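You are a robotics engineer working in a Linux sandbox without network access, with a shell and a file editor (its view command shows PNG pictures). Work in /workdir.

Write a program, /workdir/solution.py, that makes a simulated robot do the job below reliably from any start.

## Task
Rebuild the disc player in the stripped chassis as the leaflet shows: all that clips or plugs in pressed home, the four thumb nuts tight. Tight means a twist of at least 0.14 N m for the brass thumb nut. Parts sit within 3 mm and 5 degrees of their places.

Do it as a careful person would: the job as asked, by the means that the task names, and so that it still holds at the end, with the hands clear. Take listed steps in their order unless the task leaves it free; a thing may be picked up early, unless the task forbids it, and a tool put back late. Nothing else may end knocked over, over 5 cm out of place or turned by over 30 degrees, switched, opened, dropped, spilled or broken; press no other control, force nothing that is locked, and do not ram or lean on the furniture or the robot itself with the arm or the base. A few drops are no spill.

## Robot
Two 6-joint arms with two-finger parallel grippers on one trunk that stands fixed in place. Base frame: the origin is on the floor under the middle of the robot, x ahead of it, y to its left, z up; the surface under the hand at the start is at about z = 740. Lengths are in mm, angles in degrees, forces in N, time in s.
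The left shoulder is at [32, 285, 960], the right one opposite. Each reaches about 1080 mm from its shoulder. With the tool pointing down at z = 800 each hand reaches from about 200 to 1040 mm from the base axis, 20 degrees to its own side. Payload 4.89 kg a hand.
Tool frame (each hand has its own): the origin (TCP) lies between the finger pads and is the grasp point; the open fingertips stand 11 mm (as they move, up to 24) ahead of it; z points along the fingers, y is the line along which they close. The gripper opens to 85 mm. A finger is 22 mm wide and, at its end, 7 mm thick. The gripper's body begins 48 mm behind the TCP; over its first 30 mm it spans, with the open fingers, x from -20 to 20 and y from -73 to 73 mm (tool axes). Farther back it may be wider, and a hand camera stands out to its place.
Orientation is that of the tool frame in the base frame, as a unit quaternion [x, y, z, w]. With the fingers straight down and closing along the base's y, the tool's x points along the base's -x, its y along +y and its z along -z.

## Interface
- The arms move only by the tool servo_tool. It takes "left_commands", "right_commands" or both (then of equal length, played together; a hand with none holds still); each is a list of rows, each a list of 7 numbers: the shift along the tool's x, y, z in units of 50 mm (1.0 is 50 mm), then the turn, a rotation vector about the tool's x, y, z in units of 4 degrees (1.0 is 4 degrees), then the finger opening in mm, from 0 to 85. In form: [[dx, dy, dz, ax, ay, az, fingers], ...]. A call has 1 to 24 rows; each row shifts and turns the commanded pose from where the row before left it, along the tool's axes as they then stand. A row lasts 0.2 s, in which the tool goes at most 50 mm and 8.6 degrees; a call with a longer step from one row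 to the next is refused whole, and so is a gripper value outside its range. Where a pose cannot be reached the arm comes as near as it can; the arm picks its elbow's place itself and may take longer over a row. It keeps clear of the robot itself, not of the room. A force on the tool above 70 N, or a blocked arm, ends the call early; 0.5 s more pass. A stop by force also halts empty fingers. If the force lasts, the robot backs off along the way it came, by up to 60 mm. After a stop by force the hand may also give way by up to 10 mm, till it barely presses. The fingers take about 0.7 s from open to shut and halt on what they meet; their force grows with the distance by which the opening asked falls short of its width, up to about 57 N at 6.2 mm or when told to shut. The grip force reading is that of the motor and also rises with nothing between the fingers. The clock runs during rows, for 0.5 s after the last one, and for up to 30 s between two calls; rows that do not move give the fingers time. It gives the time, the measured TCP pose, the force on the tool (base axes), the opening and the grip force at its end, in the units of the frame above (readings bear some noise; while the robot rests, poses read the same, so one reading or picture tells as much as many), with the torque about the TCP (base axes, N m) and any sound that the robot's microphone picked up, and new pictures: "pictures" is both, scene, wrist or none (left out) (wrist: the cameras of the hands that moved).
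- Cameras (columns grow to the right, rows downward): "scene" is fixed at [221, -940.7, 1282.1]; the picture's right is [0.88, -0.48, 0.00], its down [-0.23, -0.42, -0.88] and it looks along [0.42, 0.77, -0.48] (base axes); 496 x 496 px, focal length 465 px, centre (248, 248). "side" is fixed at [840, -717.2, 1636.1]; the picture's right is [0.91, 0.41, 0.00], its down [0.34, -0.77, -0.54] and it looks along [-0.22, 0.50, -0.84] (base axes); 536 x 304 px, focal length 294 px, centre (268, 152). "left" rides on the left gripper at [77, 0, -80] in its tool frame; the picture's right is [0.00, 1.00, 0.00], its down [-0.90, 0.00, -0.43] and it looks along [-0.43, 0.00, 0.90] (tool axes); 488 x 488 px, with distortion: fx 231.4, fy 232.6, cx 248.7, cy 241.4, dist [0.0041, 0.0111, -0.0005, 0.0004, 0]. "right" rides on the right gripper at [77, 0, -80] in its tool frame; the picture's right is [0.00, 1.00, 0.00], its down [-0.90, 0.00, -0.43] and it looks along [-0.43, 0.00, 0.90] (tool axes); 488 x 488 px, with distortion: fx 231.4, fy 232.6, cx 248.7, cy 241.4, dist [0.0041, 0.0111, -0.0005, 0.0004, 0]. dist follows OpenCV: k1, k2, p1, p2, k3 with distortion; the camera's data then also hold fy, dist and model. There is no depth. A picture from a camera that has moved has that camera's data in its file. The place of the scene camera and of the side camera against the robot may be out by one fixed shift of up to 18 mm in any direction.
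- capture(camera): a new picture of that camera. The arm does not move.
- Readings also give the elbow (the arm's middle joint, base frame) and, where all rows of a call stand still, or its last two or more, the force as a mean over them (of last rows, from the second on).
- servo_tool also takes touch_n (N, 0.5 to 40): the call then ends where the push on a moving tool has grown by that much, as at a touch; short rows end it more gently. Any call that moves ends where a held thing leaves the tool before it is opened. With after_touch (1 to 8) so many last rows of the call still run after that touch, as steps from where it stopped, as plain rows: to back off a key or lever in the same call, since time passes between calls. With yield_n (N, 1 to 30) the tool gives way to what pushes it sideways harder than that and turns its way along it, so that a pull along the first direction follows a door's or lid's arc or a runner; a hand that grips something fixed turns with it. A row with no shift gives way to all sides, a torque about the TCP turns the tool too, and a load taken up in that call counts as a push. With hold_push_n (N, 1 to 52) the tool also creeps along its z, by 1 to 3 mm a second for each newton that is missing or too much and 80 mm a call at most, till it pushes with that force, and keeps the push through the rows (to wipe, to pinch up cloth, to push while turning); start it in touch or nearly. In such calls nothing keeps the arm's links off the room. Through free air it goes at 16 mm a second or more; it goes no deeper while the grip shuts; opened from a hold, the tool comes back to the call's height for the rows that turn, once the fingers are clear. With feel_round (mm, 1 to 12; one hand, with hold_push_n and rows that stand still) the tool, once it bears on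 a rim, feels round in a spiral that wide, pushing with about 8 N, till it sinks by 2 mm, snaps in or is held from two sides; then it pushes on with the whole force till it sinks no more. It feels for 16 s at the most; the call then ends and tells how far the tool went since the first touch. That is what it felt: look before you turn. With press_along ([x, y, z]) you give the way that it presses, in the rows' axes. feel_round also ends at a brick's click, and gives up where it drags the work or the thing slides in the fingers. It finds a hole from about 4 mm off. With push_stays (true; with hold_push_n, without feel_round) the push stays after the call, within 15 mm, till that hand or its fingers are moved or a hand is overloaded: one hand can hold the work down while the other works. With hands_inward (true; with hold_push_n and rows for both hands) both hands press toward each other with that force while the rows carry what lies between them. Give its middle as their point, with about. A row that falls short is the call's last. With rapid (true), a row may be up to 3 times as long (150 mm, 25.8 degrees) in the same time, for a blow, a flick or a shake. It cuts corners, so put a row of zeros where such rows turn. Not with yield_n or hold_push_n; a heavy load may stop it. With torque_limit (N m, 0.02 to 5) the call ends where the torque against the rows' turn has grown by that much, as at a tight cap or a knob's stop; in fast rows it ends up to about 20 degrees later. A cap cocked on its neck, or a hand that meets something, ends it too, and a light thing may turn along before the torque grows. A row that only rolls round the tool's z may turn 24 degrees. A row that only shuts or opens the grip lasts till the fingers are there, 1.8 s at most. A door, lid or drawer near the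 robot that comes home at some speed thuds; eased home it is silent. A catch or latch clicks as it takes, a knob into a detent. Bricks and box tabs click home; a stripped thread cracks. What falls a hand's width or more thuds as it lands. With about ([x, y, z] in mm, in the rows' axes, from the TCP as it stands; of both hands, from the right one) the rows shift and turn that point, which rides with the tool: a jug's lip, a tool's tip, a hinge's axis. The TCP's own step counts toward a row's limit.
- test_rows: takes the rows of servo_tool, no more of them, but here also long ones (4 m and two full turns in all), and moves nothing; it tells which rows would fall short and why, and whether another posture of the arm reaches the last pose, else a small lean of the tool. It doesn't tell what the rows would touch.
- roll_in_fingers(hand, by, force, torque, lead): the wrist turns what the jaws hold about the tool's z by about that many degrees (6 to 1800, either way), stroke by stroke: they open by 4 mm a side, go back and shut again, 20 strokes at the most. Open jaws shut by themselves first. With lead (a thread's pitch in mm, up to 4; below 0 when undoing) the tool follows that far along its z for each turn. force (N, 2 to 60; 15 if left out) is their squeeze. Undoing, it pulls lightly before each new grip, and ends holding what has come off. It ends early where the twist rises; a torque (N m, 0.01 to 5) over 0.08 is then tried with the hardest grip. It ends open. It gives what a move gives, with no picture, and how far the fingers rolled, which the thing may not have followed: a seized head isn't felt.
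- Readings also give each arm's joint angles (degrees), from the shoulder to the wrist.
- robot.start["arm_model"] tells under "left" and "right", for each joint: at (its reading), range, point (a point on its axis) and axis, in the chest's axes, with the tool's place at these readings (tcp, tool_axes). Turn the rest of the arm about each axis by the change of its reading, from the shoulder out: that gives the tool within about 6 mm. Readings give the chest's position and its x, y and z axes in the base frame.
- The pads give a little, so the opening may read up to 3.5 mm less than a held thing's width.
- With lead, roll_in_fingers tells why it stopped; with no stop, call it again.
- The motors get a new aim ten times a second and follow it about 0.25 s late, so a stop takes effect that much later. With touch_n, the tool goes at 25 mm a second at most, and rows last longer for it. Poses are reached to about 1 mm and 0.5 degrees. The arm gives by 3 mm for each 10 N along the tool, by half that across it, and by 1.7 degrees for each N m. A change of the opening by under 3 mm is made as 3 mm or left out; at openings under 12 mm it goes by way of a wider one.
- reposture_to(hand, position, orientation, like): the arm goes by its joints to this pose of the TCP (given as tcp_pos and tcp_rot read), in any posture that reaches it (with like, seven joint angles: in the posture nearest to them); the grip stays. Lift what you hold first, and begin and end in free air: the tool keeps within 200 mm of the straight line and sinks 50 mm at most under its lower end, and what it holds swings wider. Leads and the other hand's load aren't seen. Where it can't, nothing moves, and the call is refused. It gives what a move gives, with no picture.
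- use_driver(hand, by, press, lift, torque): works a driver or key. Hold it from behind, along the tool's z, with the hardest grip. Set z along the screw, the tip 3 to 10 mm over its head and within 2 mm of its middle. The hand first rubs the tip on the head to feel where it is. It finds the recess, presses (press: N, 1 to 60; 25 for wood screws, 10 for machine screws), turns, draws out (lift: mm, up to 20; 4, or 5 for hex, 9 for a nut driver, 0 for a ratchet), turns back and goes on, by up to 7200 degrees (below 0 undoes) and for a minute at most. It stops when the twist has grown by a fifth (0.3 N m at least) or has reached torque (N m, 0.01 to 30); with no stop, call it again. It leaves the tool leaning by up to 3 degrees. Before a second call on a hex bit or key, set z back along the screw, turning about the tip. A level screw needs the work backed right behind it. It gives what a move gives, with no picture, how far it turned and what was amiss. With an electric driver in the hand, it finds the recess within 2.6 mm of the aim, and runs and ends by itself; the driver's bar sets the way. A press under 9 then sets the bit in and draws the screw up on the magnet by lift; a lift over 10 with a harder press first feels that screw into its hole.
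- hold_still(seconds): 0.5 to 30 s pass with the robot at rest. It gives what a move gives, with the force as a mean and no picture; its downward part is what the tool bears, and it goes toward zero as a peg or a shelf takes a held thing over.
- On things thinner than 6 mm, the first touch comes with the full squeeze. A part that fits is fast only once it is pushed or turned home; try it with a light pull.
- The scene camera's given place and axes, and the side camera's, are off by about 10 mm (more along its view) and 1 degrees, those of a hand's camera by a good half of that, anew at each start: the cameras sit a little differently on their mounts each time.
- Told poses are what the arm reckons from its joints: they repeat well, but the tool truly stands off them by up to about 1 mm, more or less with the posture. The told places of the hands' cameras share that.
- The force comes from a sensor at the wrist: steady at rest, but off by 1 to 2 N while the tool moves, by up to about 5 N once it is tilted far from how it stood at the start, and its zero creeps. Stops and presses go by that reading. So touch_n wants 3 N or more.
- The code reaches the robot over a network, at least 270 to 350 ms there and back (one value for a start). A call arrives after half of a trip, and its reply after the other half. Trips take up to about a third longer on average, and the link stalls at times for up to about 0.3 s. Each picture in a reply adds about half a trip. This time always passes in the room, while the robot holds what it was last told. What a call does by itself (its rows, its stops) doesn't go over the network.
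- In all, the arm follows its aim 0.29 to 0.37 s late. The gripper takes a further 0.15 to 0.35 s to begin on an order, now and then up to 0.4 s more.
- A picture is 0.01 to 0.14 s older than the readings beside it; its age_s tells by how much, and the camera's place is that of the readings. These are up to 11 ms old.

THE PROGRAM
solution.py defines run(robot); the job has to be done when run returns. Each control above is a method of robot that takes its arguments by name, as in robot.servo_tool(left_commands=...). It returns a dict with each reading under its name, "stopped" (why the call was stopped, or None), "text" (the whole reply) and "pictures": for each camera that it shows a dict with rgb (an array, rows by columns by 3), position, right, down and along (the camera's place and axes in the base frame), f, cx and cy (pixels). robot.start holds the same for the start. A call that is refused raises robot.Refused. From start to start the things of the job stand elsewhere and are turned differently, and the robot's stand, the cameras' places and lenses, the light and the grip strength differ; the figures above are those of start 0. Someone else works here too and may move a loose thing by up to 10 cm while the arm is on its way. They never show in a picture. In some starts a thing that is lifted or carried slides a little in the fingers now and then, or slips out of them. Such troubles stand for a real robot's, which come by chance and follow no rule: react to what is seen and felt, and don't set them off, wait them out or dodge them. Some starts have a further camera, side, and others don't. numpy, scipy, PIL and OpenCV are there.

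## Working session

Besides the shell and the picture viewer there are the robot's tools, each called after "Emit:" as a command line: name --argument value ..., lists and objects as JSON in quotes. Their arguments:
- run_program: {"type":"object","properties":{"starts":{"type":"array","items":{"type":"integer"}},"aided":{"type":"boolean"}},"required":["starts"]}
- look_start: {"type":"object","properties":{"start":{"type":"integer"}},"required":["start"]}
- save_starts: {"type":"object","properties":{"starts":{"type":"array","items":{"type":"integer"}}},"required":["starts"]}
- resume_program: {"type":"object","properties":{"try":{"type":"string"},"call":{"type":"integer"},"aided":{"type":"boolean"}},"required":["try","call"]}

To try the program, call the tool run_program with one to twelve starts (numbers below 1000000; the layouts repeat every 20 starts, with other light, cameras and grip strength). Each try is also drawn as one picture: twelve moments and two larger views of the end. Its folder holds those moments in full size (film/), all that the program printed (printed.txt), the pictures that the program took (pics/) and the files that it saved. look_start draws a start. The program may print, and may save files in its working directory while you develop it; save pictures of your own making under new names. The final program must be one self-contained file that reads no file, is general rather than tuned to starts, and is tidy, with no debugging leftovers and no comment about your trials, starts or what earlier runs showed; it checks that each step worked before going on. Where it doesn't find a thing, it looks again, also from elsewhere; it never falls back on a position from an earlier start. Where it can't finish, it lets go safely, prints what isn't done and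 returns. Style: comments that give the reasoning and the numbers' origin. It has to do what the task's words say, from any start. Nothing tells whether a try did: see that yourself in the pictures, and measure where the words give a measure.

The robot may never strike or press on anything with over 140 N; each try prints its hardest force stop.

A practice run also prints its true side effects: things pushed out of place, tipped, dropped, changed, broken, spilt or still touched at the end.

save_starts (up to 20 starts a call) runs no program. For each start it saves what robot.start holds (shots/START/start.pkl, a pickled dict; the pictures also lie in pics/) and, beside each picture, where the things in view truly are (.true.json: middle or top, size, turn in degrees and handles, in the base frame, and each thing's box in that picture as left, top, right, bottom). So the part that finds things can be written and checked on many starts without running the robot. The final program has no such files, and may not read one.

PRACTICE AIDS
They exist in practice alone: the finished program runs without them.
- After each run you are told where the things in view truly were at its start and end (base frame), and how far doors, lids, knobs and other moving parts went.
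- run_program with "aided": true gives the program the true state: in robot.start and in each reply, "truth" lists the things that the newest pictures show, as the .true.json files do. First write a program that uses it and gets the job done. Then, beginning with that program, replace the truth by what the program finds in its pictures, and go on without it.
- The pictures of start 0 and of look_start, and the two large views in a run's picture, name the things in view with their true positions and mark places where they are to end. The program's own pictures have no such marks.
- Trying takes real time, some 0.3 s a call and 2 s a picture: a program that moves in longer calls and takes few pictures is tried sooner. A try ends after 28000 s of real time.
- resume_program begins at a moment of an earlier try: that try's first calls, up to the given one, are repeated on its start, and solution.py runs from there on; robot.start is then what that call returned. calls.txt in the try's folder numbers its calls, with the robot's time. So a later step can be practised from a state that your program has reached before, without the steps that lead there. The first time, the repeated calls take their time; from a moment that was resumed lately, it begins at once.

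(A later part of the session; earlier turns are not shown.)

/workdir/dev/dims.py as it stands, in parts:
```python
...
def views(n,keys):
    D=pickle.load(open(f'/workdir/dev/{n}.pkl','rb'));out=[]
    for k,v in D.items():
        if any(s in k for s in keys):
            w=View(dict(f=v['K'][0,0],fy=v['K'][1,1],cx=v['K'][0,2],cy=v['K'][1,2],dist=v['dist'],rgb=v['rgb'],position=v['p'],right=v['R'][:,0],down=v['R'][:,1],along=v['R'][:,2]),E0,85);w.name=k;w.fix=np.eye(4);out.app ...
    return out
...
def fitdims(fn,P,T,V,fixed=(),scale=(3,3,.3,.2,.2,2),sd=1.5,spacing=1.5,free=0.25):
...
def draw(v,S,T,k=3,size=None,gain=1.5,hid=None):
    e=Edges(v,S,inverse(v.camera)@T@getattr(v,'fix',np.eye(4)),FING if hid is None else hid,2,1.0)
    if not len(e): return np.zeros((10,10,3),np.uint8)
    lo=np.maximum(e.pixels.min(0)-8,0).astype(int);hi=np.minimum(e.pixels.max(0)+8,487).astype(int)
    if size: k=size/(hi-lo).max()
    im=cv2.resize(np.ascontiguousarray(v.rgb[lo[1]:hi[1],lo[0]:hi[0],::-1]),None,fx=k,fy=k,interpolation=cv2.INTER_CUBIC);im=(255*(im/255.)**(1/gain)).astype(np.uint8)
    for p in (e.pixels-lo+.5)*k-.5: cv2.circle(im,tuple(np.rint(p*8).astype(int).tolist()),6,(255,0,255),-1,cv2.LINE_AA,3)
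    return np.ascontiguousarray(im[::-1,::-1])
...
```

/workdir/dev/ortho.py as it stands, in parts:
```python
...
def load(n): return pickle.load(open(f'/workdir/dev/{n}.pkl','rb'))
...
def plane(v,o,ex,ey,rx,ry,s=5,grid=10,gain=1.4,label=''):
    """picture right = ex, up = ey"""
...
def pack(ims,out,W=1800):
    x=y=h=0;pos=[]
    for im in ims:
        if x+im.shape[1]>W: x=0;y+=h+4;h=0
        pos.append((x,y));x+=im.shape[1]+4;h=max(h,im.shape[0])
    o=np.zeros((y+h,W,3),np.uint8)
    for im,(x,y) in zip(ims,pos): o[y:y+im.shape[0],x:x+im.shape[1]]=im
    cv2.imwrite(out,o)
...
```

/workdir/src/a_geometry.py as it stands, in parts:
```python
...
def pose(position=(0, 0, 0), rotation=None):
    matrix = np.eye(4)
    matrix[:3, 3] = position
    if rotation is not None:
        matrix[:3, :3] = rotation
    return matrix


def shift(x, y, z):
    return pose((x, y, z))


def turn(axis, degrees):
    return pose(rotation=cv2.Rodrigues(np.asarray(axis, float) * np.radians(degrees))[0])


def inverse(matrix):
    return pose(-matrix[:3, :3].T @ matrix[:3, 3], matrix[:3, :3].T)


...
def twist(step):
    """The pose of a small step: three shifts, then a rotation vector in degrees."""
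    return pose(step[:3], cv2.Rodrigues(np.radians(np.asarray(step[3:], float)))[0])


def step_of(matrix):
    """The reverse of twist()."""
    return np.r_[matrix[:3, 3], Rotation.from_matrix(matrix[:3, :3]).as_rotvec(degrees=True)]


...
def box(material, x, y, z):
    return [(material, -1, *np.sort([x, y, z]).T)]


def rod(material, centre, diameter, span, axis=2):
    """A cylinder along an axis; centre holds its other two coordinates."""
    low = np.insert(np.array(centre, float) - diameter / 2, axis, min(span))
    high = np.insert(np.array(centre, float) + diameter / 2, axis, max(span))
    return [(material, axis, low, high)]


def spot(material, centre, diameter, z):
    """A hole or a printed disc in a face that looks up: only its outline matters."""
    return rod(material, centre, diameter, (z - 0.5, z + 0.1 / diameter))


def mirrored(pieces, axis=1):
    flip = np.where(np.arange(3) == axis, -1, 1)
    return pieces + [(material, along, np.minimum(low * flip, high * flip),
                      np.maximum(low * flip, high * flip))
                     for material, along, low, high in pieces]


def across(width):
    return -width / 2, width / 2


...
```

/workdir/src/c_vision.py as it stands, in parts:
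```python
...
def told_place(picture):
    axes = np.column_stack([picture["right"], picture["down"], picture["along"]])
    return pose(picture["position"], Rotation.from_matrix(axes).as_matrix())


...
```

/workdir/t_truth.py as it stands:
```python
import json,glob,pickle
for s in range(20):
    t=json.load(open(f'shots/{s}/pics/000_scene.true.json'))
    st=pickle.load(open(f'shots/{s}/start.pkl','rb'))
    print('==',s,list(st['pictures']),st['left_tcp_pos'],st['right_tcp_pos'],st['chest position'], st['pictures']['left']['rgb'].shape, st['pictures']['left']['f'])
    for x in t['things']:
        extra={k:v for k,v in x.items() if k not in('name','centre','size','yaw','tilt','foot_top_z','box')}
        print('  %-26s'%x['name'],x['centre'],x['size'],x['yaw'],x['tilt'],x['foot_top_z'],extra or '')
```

View /workdir/view/a.png

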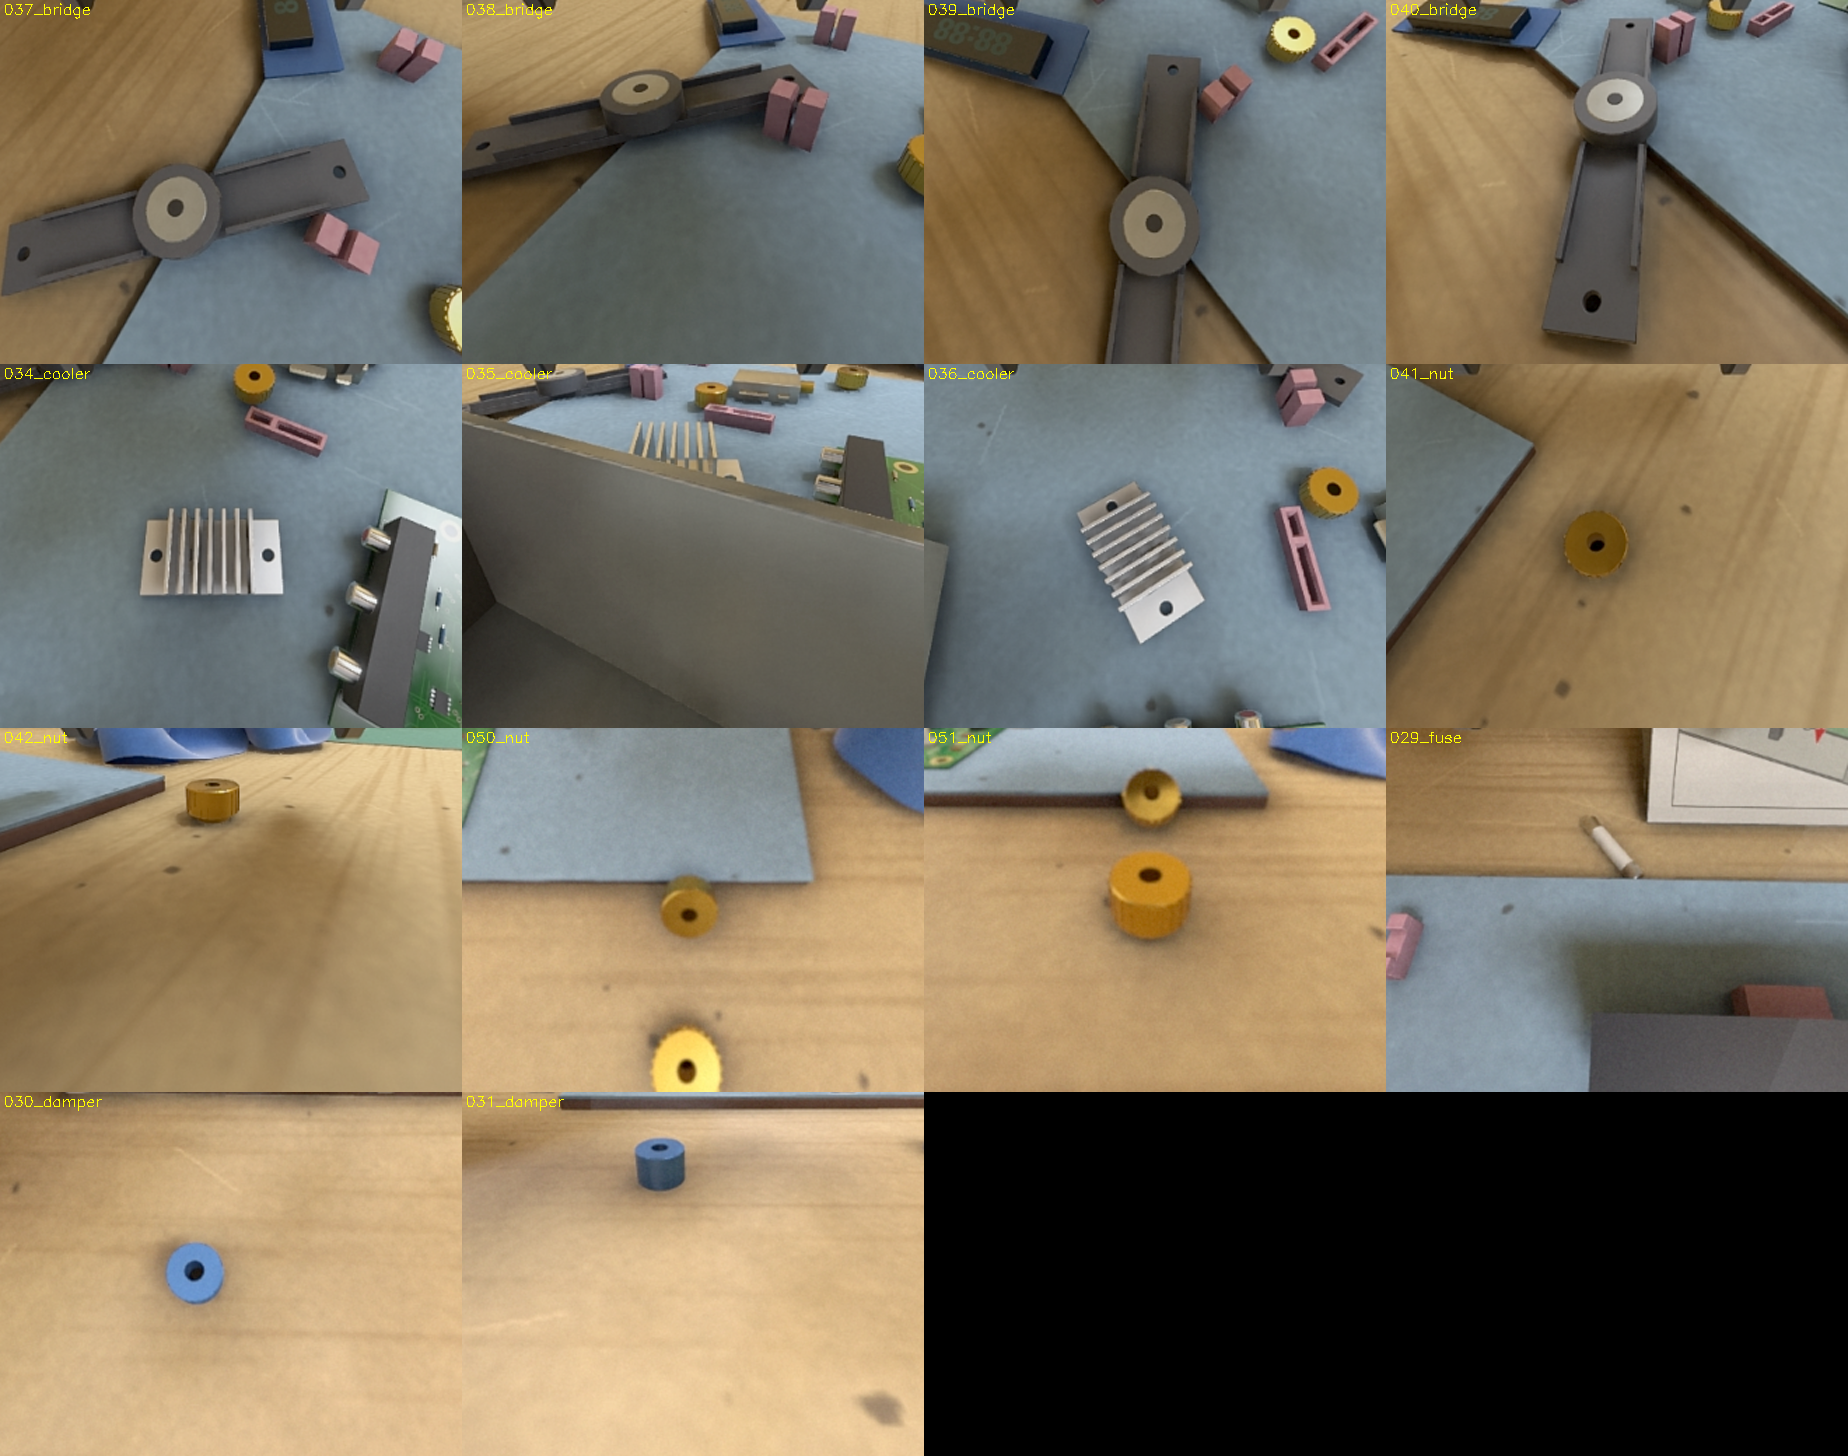

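```bash
cd /workdir/dev && cat > m3.py <<'E'
from dims import *
ims=[]
def tuner(p): return (box('tin',across(p.L),across(p.W),(0,p.H))+box('tin',(p.a0,p.a1),across(p.t),(-p.d,0))+box('tin',(p.b0,p.b1),across(p.t),(-p.d,0))+rod('gold',(0,p.cz),p.cd,(p.L/2,p.cl),0))
V=views('v5',['tuner']);S,T,P=fitdims(tuner,dict(L=42,W=12,H=28,a0=-15,a1=4,b0=9,b1=16,t=2,d=5.5,cz=20,cd=8,cl=30),shift(655,-438,754)@turn(Z,167+90)@turn(X,-90)@shift(-4.5,0,-11.5),V,scale=(2,1,2,.3,3,.3),spacing=1)
ims+=[draw(V[i],S,T,size=330) for i in range(5)]
def disp(p): return box('blue',across(p.t),across(p.L),(0,p.H))+box('glass',(p.g,-p.t/2),across(p.gw),(p.z0,p.z1))
V=views('v5',['display']);S,T,P=fitdims(disp,dict(t=1.6,L=100,H=36,g=-8.8,gw=76,z0=10,z1=32),shift(794,-505,751)@turn(Z,-58+90)@turn(Y,93)@turn(Z,6)@shift(4,0,-18),V,scale=(2,3,3,3,4,5),spacing=1.5)
ims+=[draw(V[i],S,T,size=330) for i in range(6)]
V=views('v4r',['display']);S,T,P=fitdims(disp,P,shift(830,-297,748),V,scale=(2,2,1,1,1,1),spacing=1.5)
ims+=[draw(V[i],S,T,size=330) for i in (1,3)]
def cool(p): return box('alu',across(p.W),across(p.L),(0,p.t))+mirrored(spot('hole',(0,p.hy),p.hd,p.t))+sum((box('alu',across(p.W),(k*p.p-p.f/2,k*p.p+p.f/2),(p.t,p.H)) for k in range(-3,4)),[])
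V=views('v5',['034_cooler','036_cooler']);S,T,P=fitdims(cool,dict(W=28,L=54,t=2.5,hy=22,hd=4.5,p=4.5,f=1.3,H=21),shift(669,-324,748)@turn(Z,25+90),V,scale=(2,2,.5,.3,.3,2),spacing=1.5,fixed=('H',))
ims+=[draw(V[i],S,T,size=330) for i in range(2)]
V=views('v4r',['cooler']);S,T,P=fitdims(cool,P,shift(767,-292,748)@turn(Z,-120+90),V,scale=(2,2,.5,.3,.3,2),spacing=1.5)
ims+=[draw(V[i],S,T,size=330) for i in (1,3)]
def nut(p): return rod('gold',(0,0),p.D,(p.h,p.H))+rod('gold',(0,0),p.d,(0,p.h))+spot('hole',(0,0),p.hd,p.H)
V=views('v5',['nut']);S,T,P=fitdims(nut,dict(D=19,d=12,h=3,H=13,hd=5),shift(424,-496,740),V,scale=(2,2,.3,.3,.3,.1),spacing=1)
ims+=[draw(V[i],S,T,size=230) for i in range(2)]
pack(ims,'/workdir/view/a.png',1900)
E
python m3.py
```

```text
{'L': 42.55, 'W': 12.68, 'H': 28.56, 'a0': -13.13, 'a1': 3.96, 'b0': 8.91, 'b1': 14.55, 't': 3.29, 'd': 4.18, 'cz': 17.96, 'cd': 8.43, 'cl': 29.39} pose [ 641.62 -432.87  753.09  -66.65   73.17  -73.25]
{'t': 0.1, 'L': 99.97, 'H': 36.12, 'g': -7.75, 'gw': 71.38, 'z0': 12.25, 'z1': 32.81} pose [ 777.88 -513.83  750.15  -23.25   95.12   27.61]
{'t': 0.02, 'L': 99.69, 'H': 36.14, 'g': -7.59, 'gw': 71.76, 'z0': 11.67, 'z1': 31.67} pose [ 829.17 -297.    748.3     0.07   -1.04   -0.01]
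{'W': 27.43, 'L': 53.71, 't': 2.92, 'hy': 21.92, 'hd': 4.67, 'p': 4.73, 'f': 1.4, 'H': 21.0} pose [ 669.16 -323.44  747.98   -0.1    -0.11  115.07]
{'W': 27.9, 'L': 54.08, 't': 0.68, 'hy': 22.01, 'hd': 4.11, 'p': 4.78, 'f': 1.95, 'H': 18.89} pose [ 767.42 -291.9   750.11    0.17   -0.03  -30.26]
{'D': 19.42, 'd': 11.53, 'h': 3.26, 'H': 12.69, 'hd': 5.38} pose [ 423.57 -495.57  740.07   -0.04   -0.07    0.  ]
```

View /workdir/view/a.png

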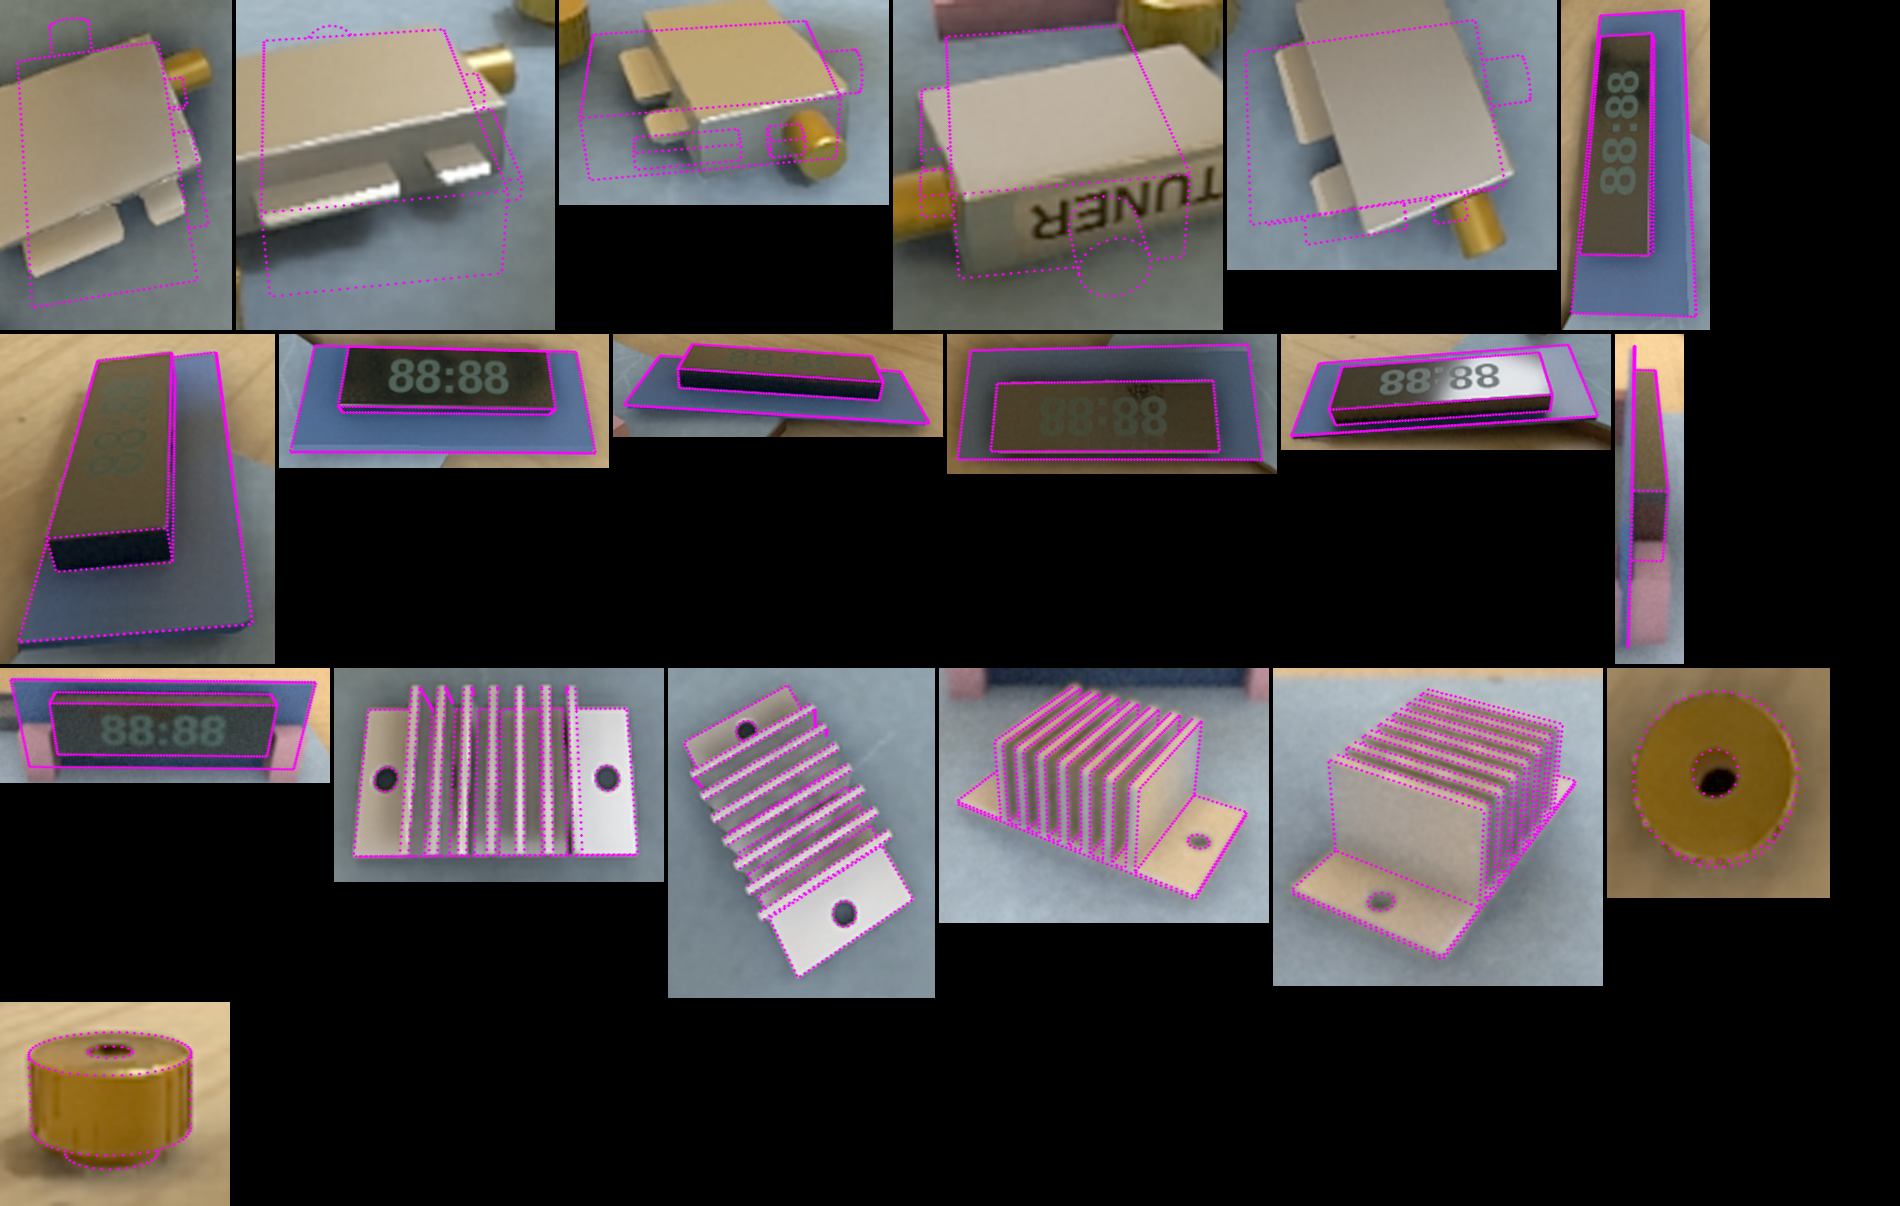

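```bash
cd /workdir/dev && cat > m4.py <<'E'
from dims import *
from ortho import *
ims=[]
def tuner(p): return (box('tin',across(p.L),across(p.W),(0,p.H))+box('tin',(p.a0,p.a1),across(p.t),(-p.d,0))+box('tin',(p.b0,p.b1),across(p.t),(-p.d,0))+rod('gold',(0,p.cz),p.cd,(p.L/2,p.cl),0))
V=views('v5',['tuner']);S,T,P=fitdims(tuner,dict(L=42,W=12,H=28,a0=-15,a1=4,b0=9,b1=16,t=2,d=5.5,cz=20,cd=8,cl=30),shift(655,-438,754)@turn(Z,180)@turn(X,-90)@shift(-4.5,0,-11.5),V,scale=(3,1,3,.3,8,.3),spacing=1)
ims+=[draw(V[i],S,T,size=300) for i in range(5)]
D=load('v5')
ims.append(plane(D['037_bridge'],(0,0,752),X,Y,(700,860),(-470,-330),s=4,label='bridge'))
ims.append(plane(D['039_bridge'],(0,0,752),X,Y,(700,860),(-470,-330),s=4,label='bridge'))
ims.append(plane(D['036_cooler'],(0,0,754),X,Y,(630,740),(-420,-360),s=6,label='holder'))
D=load('v4r')
ims.append(plane(D['052_over'],(0,0,748),X,Y,(500,920),(-420,-100),s=2,grid=20,label='over'))
pack(ims,'/workdir/view/a.png',1900)
E
python m4.py
```

```text
{'L': 41.74, 'W': 10.52, 'H': 26.63, 'a0': -14.87, 'a1': 3.01, 'b0': 8.56, 'b1': 15.51, 't': 0.26, 'd': 6.7, 'cz': 17.86, 'cd': 7.64, 'cl': 29.75} pose [ 658.09 -427.    754.46   -7.98  123.58 -123.18]
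```

View /workdir/view/a.png

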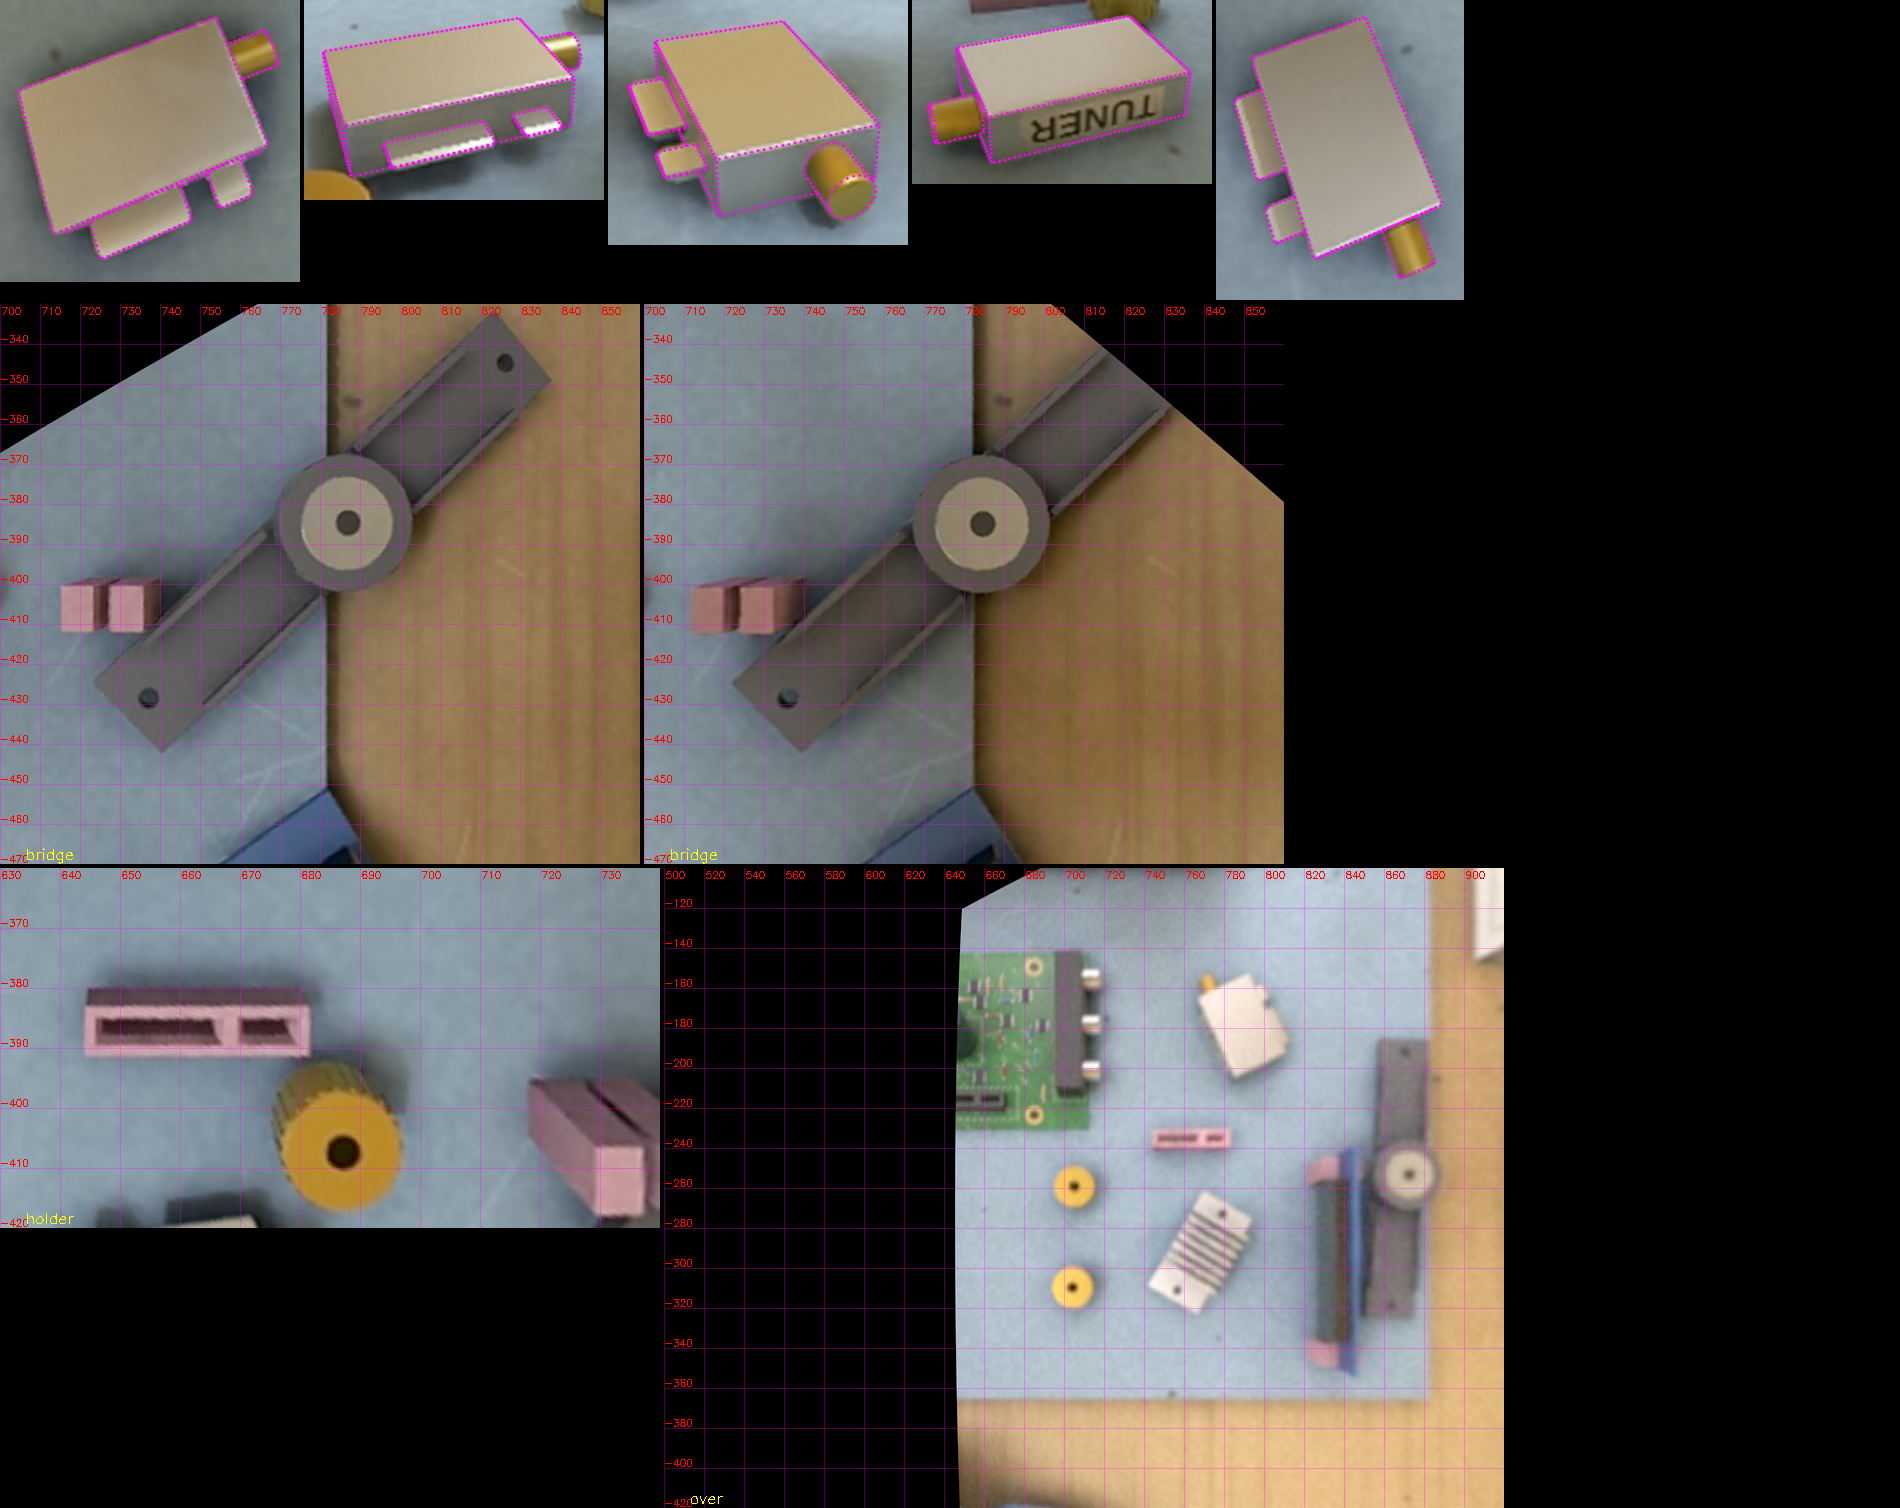

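```bash
cd /workdir/dev && cat > m5.py <<'E'
from dims import *
from ortho import *
ims=[]
def br(p): return (box('dark',across(p.W),across(p.L),(0,p.t))+mirrored(spot('hole',(0,p.hy),p.hd,p.t))+mirrored(box('dark',(p.r0,p.W/2),across(p.rl),(p.t,p.rh)),0)+rod('dark',(0,0),p.D,(p.b0,p.H))+spot('beige',(0,0),p.d,p.H)+spot('hole',(0,0),p.e,p.H))
P=dict(W=24,L=136,t=3,hy=62,hd=4.6,r0=10,rl=106,rh=6,D=32,b0=1,H=12,d=22,e=5.5)
V=views('v5',['bridge']);S,T,P=fitdims(br,P,shift(782,-386,747)@turn(Z,43-90)@turn(X,-6),V,scale=(2,2,2,3,3,2),spacing=1.5)
ims+=[draw(V[i],S,T,size=400) for i in range(4)]
V=views('v4r',['044','045','046','048','049']);S,T,P=fitdims(br,P,shift(862,-232,748)@turn(Z,-3),V,scale=(3,3,.5,.3,.3,2),spacing=1.5)
ims+=[draw(V[i],S,T,size=400) for i in range(5)]
def th(p): return box('pink',across(p.L),across(p.W),(0,p.H))+box('hole',(p.a0,p.a1),across(p.t),(p.H-.5,p.H+.01))+box('hole',(p.b0,p.b1),across(p.t),(p.H-.5,p.H+.01))
V=views('v5',['030_tun','031_tun','032_tun','034_co','036_co']);S,T,P=fitdims(th,dict(L=37,W=8,H=7,a0=-16.5,a1=4.5,b0=7,b1=16.5,t=4),shift(662.5,-387,748),V,scale=(1,1,.2,.2,.2,.2),spacing=1)
ims+=[draw(V[i],S,T,size=250) for i in range(5)]
def dh(p): return mirrored(mirrored(box('pink',(p.s,p.x),(p.y0,p.y1),(0,p.H))),0)
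V=views('v5',['display','bridge','036_co']);S,T,P=fitdims(dh,dict(s=1.2,x=9,y0=36,y1=46,H=22),shift(730,-447,748),V,scale=(2,2,.2,.2,.2,.2),spacing=1,sd=3)
ims+=[draw(V[i],S,T,size=300) for i in (1,5,7,9)]
def da(p): return rod('blue',(0,0),p.D,(0,p.H))+spot('hole',(0,0),p.d,p.H)
V=views('v4l',['damper']);print([v.told[:3,3] for v in V])
pack(ims,'/workdir/view/a.png',1900)
E
python m5.py; cd ..; python t_truth.py | grep -A14 '^16' | head -30
```

```text
{'W': 23.26, 'L': 137.54, 't': 4.1, 'hy': 61.87, 'hd': 4.68, 'r0': 9.65, 'rl': 107.4, 'rh': 7.87, 'D': 31.68, 'b0': 4.08, 'H': 14.07, 'd': 21.54, 'e': 5.81} pose [ 782.97 -384.42  747.91   -2.66    7.89  -47.43]
{'W': 24.44, 'L': 137.76, 't': 2.4, 'hy': 61.74, 'hd': 4.64, 'r0': 11.59, 'rl': 107.29, 'rh': 7.83, 'D': 30.63, 'b0': 3.56, 'H': 14.49, 'd': 21.85, 'e': 5.66} pose [ 866.12 -229.85  747.92    0.02    0.03   -1.49]
{'L': 36.88, 'W': 8.14, 'H': 7.95, 'a0': -16.74, 'a1': 4.28, 'b0': 6.74, 'b1': 16.68, 't': 4.57} pose [ 662.38 -386.31  748.05    0.01    0.02   -0.  ]
{'s': 1.02, 'x': 9.02, 'y0': 37.88, 'y1': 47.93, 'H': 20.0} pose [ 730.1  -446.32  748.03    0.02    0.06    0.  ]
[array([477.06, 445.47, 844.76]), array([397.09, 443.17, 795.87])]
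```

View /workdir/view/a.png

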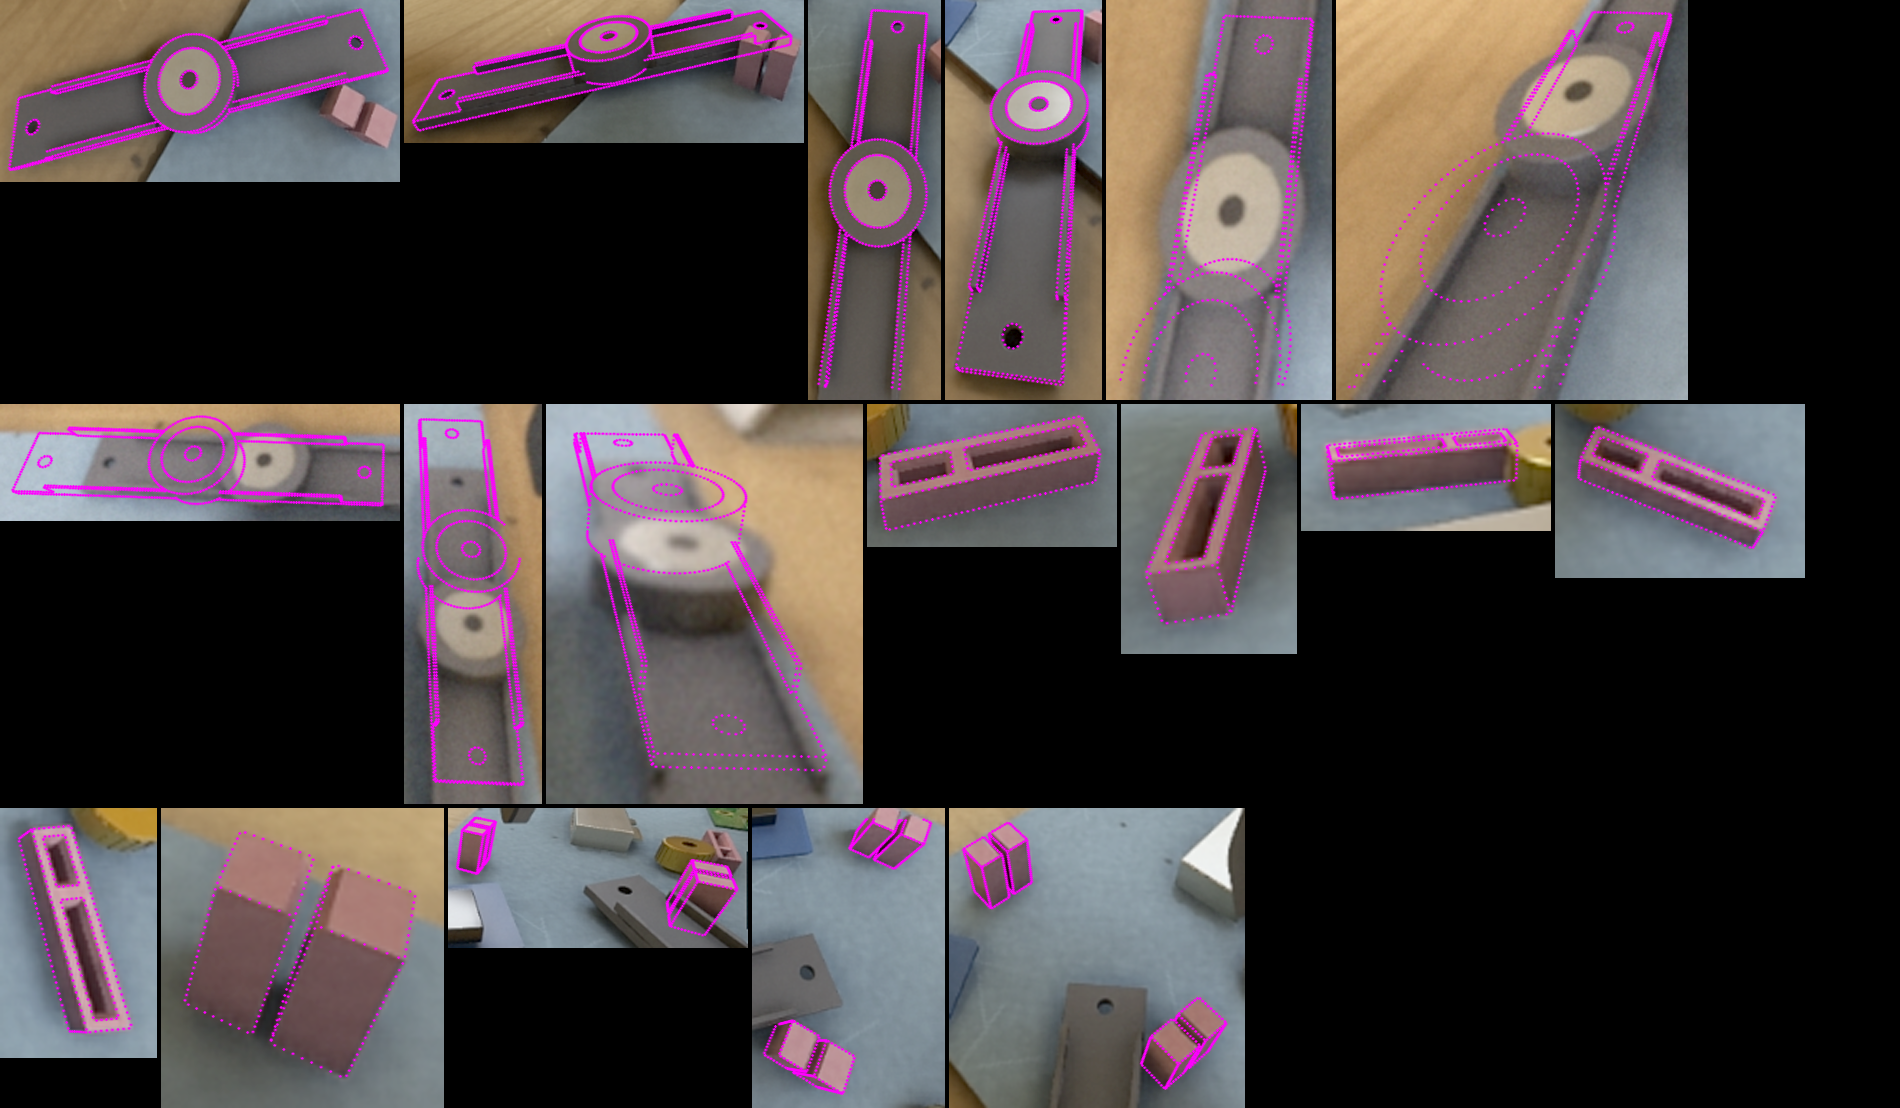

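```bash
cd /workdir && python dev/sheet.py 'runs/005_start0/log/*grip*' -c 3 -k 1.7 -g 1.8 -b 70,20,420,400 -o view/a.png
```

```text
(no output)
```

View /workdir/view/a.png

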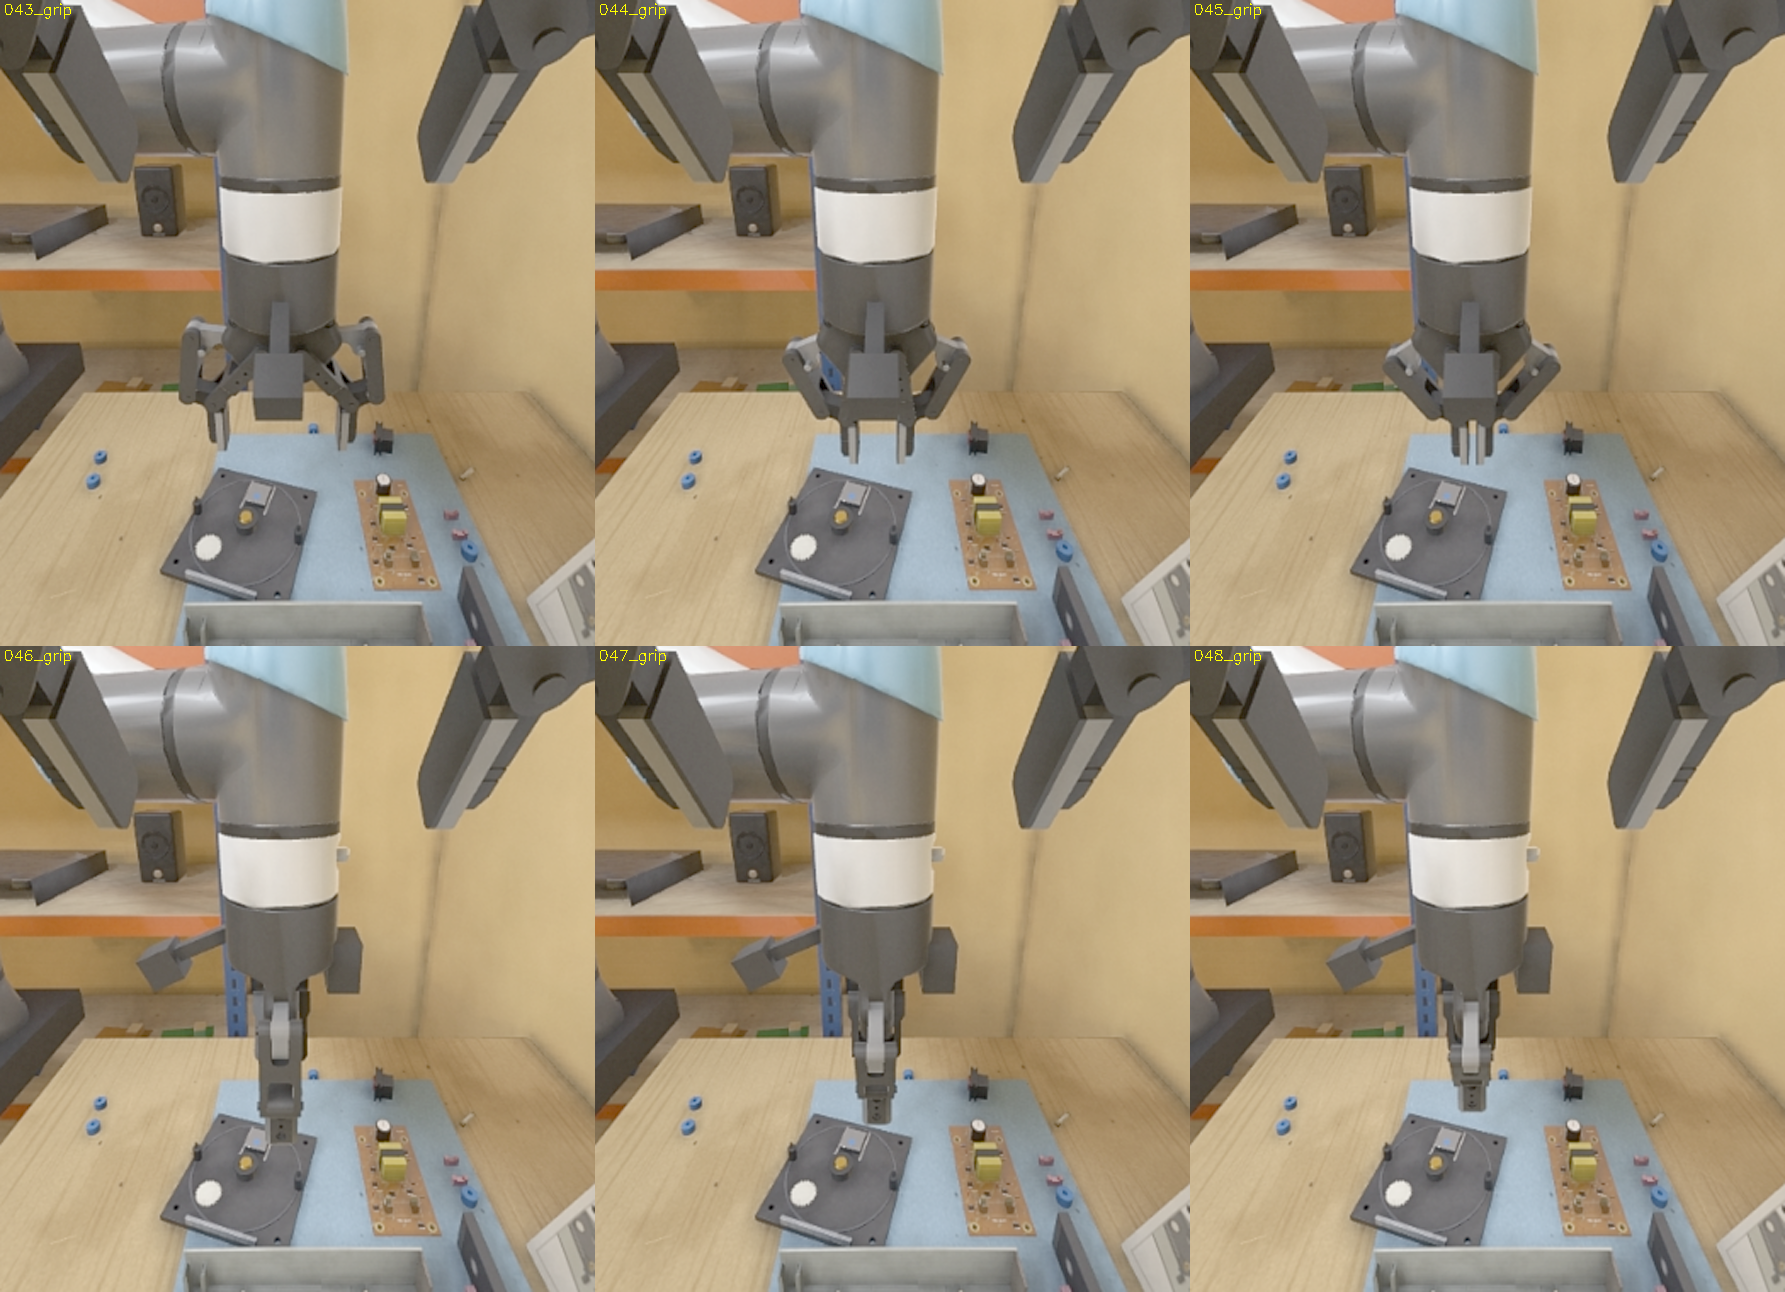

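```bash
cd /workdir/dev && cat > m6.py <<'E'
from dims import *
from ortho import *
D=load('v5');ims=[]
def rec(k): return pickle.load(open(f'/workdir/runs/005_start0/log/{k}.pkl','rb'))
def tcp(r,h): return pose(r[h+'_tcp_pos'],Rotation.from_quat(r[h+'_tcp_rot']).as_matrix())
M=[step_of(inverse(tcp(rec(k),'right'))@pose(v['p'],v['R'])) for k,v in D.items()]
M=np.array(M);print(M.mean(0),M.std(0));CT=twist(M.mean(0))
print(step_of(inverse(tcp(rec('000_chas'),'right'))@told_place(rec('000_chas')['pictures']['right'])), rec('000_chas')['pictures']['right']['right'],rec('000_chas')['pictures']['right']['position'],rec('000_chas')['right_opening'])
v0=D['023_display']
for k in ['043_grip','044_grip','045_grip','046_grip']:
    r=rec(k);C=inverse(tcp(r,'left'))@tcp(r,'right')@CT
    v=dict(v0,p=C[:3,3],R=C[:3,:3],rgb=r['pictures']['right']['rgb'])
    if k<'046': ims.append(plane(v,(12,0,0),Y,-Z,(-85,85),(-30,130),s=2.7,gain=2,label=str(r['left_opening'])))
    else: ims.append(plane(v,(0,0,0),X,-Z,(-80,110),(-30,190),s=2.7,gain=2))
v=dict(v0,p=CT[:3,3],R=CT[:3,:3])
ims.append(plane(v,(11,0,0),Y,-Z,(30,80),(-20,50),s=8,grid=5,gain=2,label='x=11'))
ims.append(plane(v,(0,42.6,0),X,-Z,(-25,25),(-20,50),s=8,grid=5,gain=2,label='y=42.6'))
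ims.append(cv2.resize(np.ascontiguousarray((255*(v0['rgb'][::-1,::-1,::-1][:210]/255.)**.55).astype(np.uint8)),None,fx=2.2,fy=2.2,interpolation=cv2.INTER_CUBIC))
pack(ims,'/workdir/view/a.png',1950)
E
python m6.py
```

```text
[ 79.59  -4.2  -80.48 -20.3  -20.03  88.39] [0.21 0.21 0.24 0.05 0.05 0.05]
[ 77.86   0.26 -80.24 -20.   -20.03  88.4 ] [-0.  1. -0.] [ 501.5 -205.   910.3] 85.2
```

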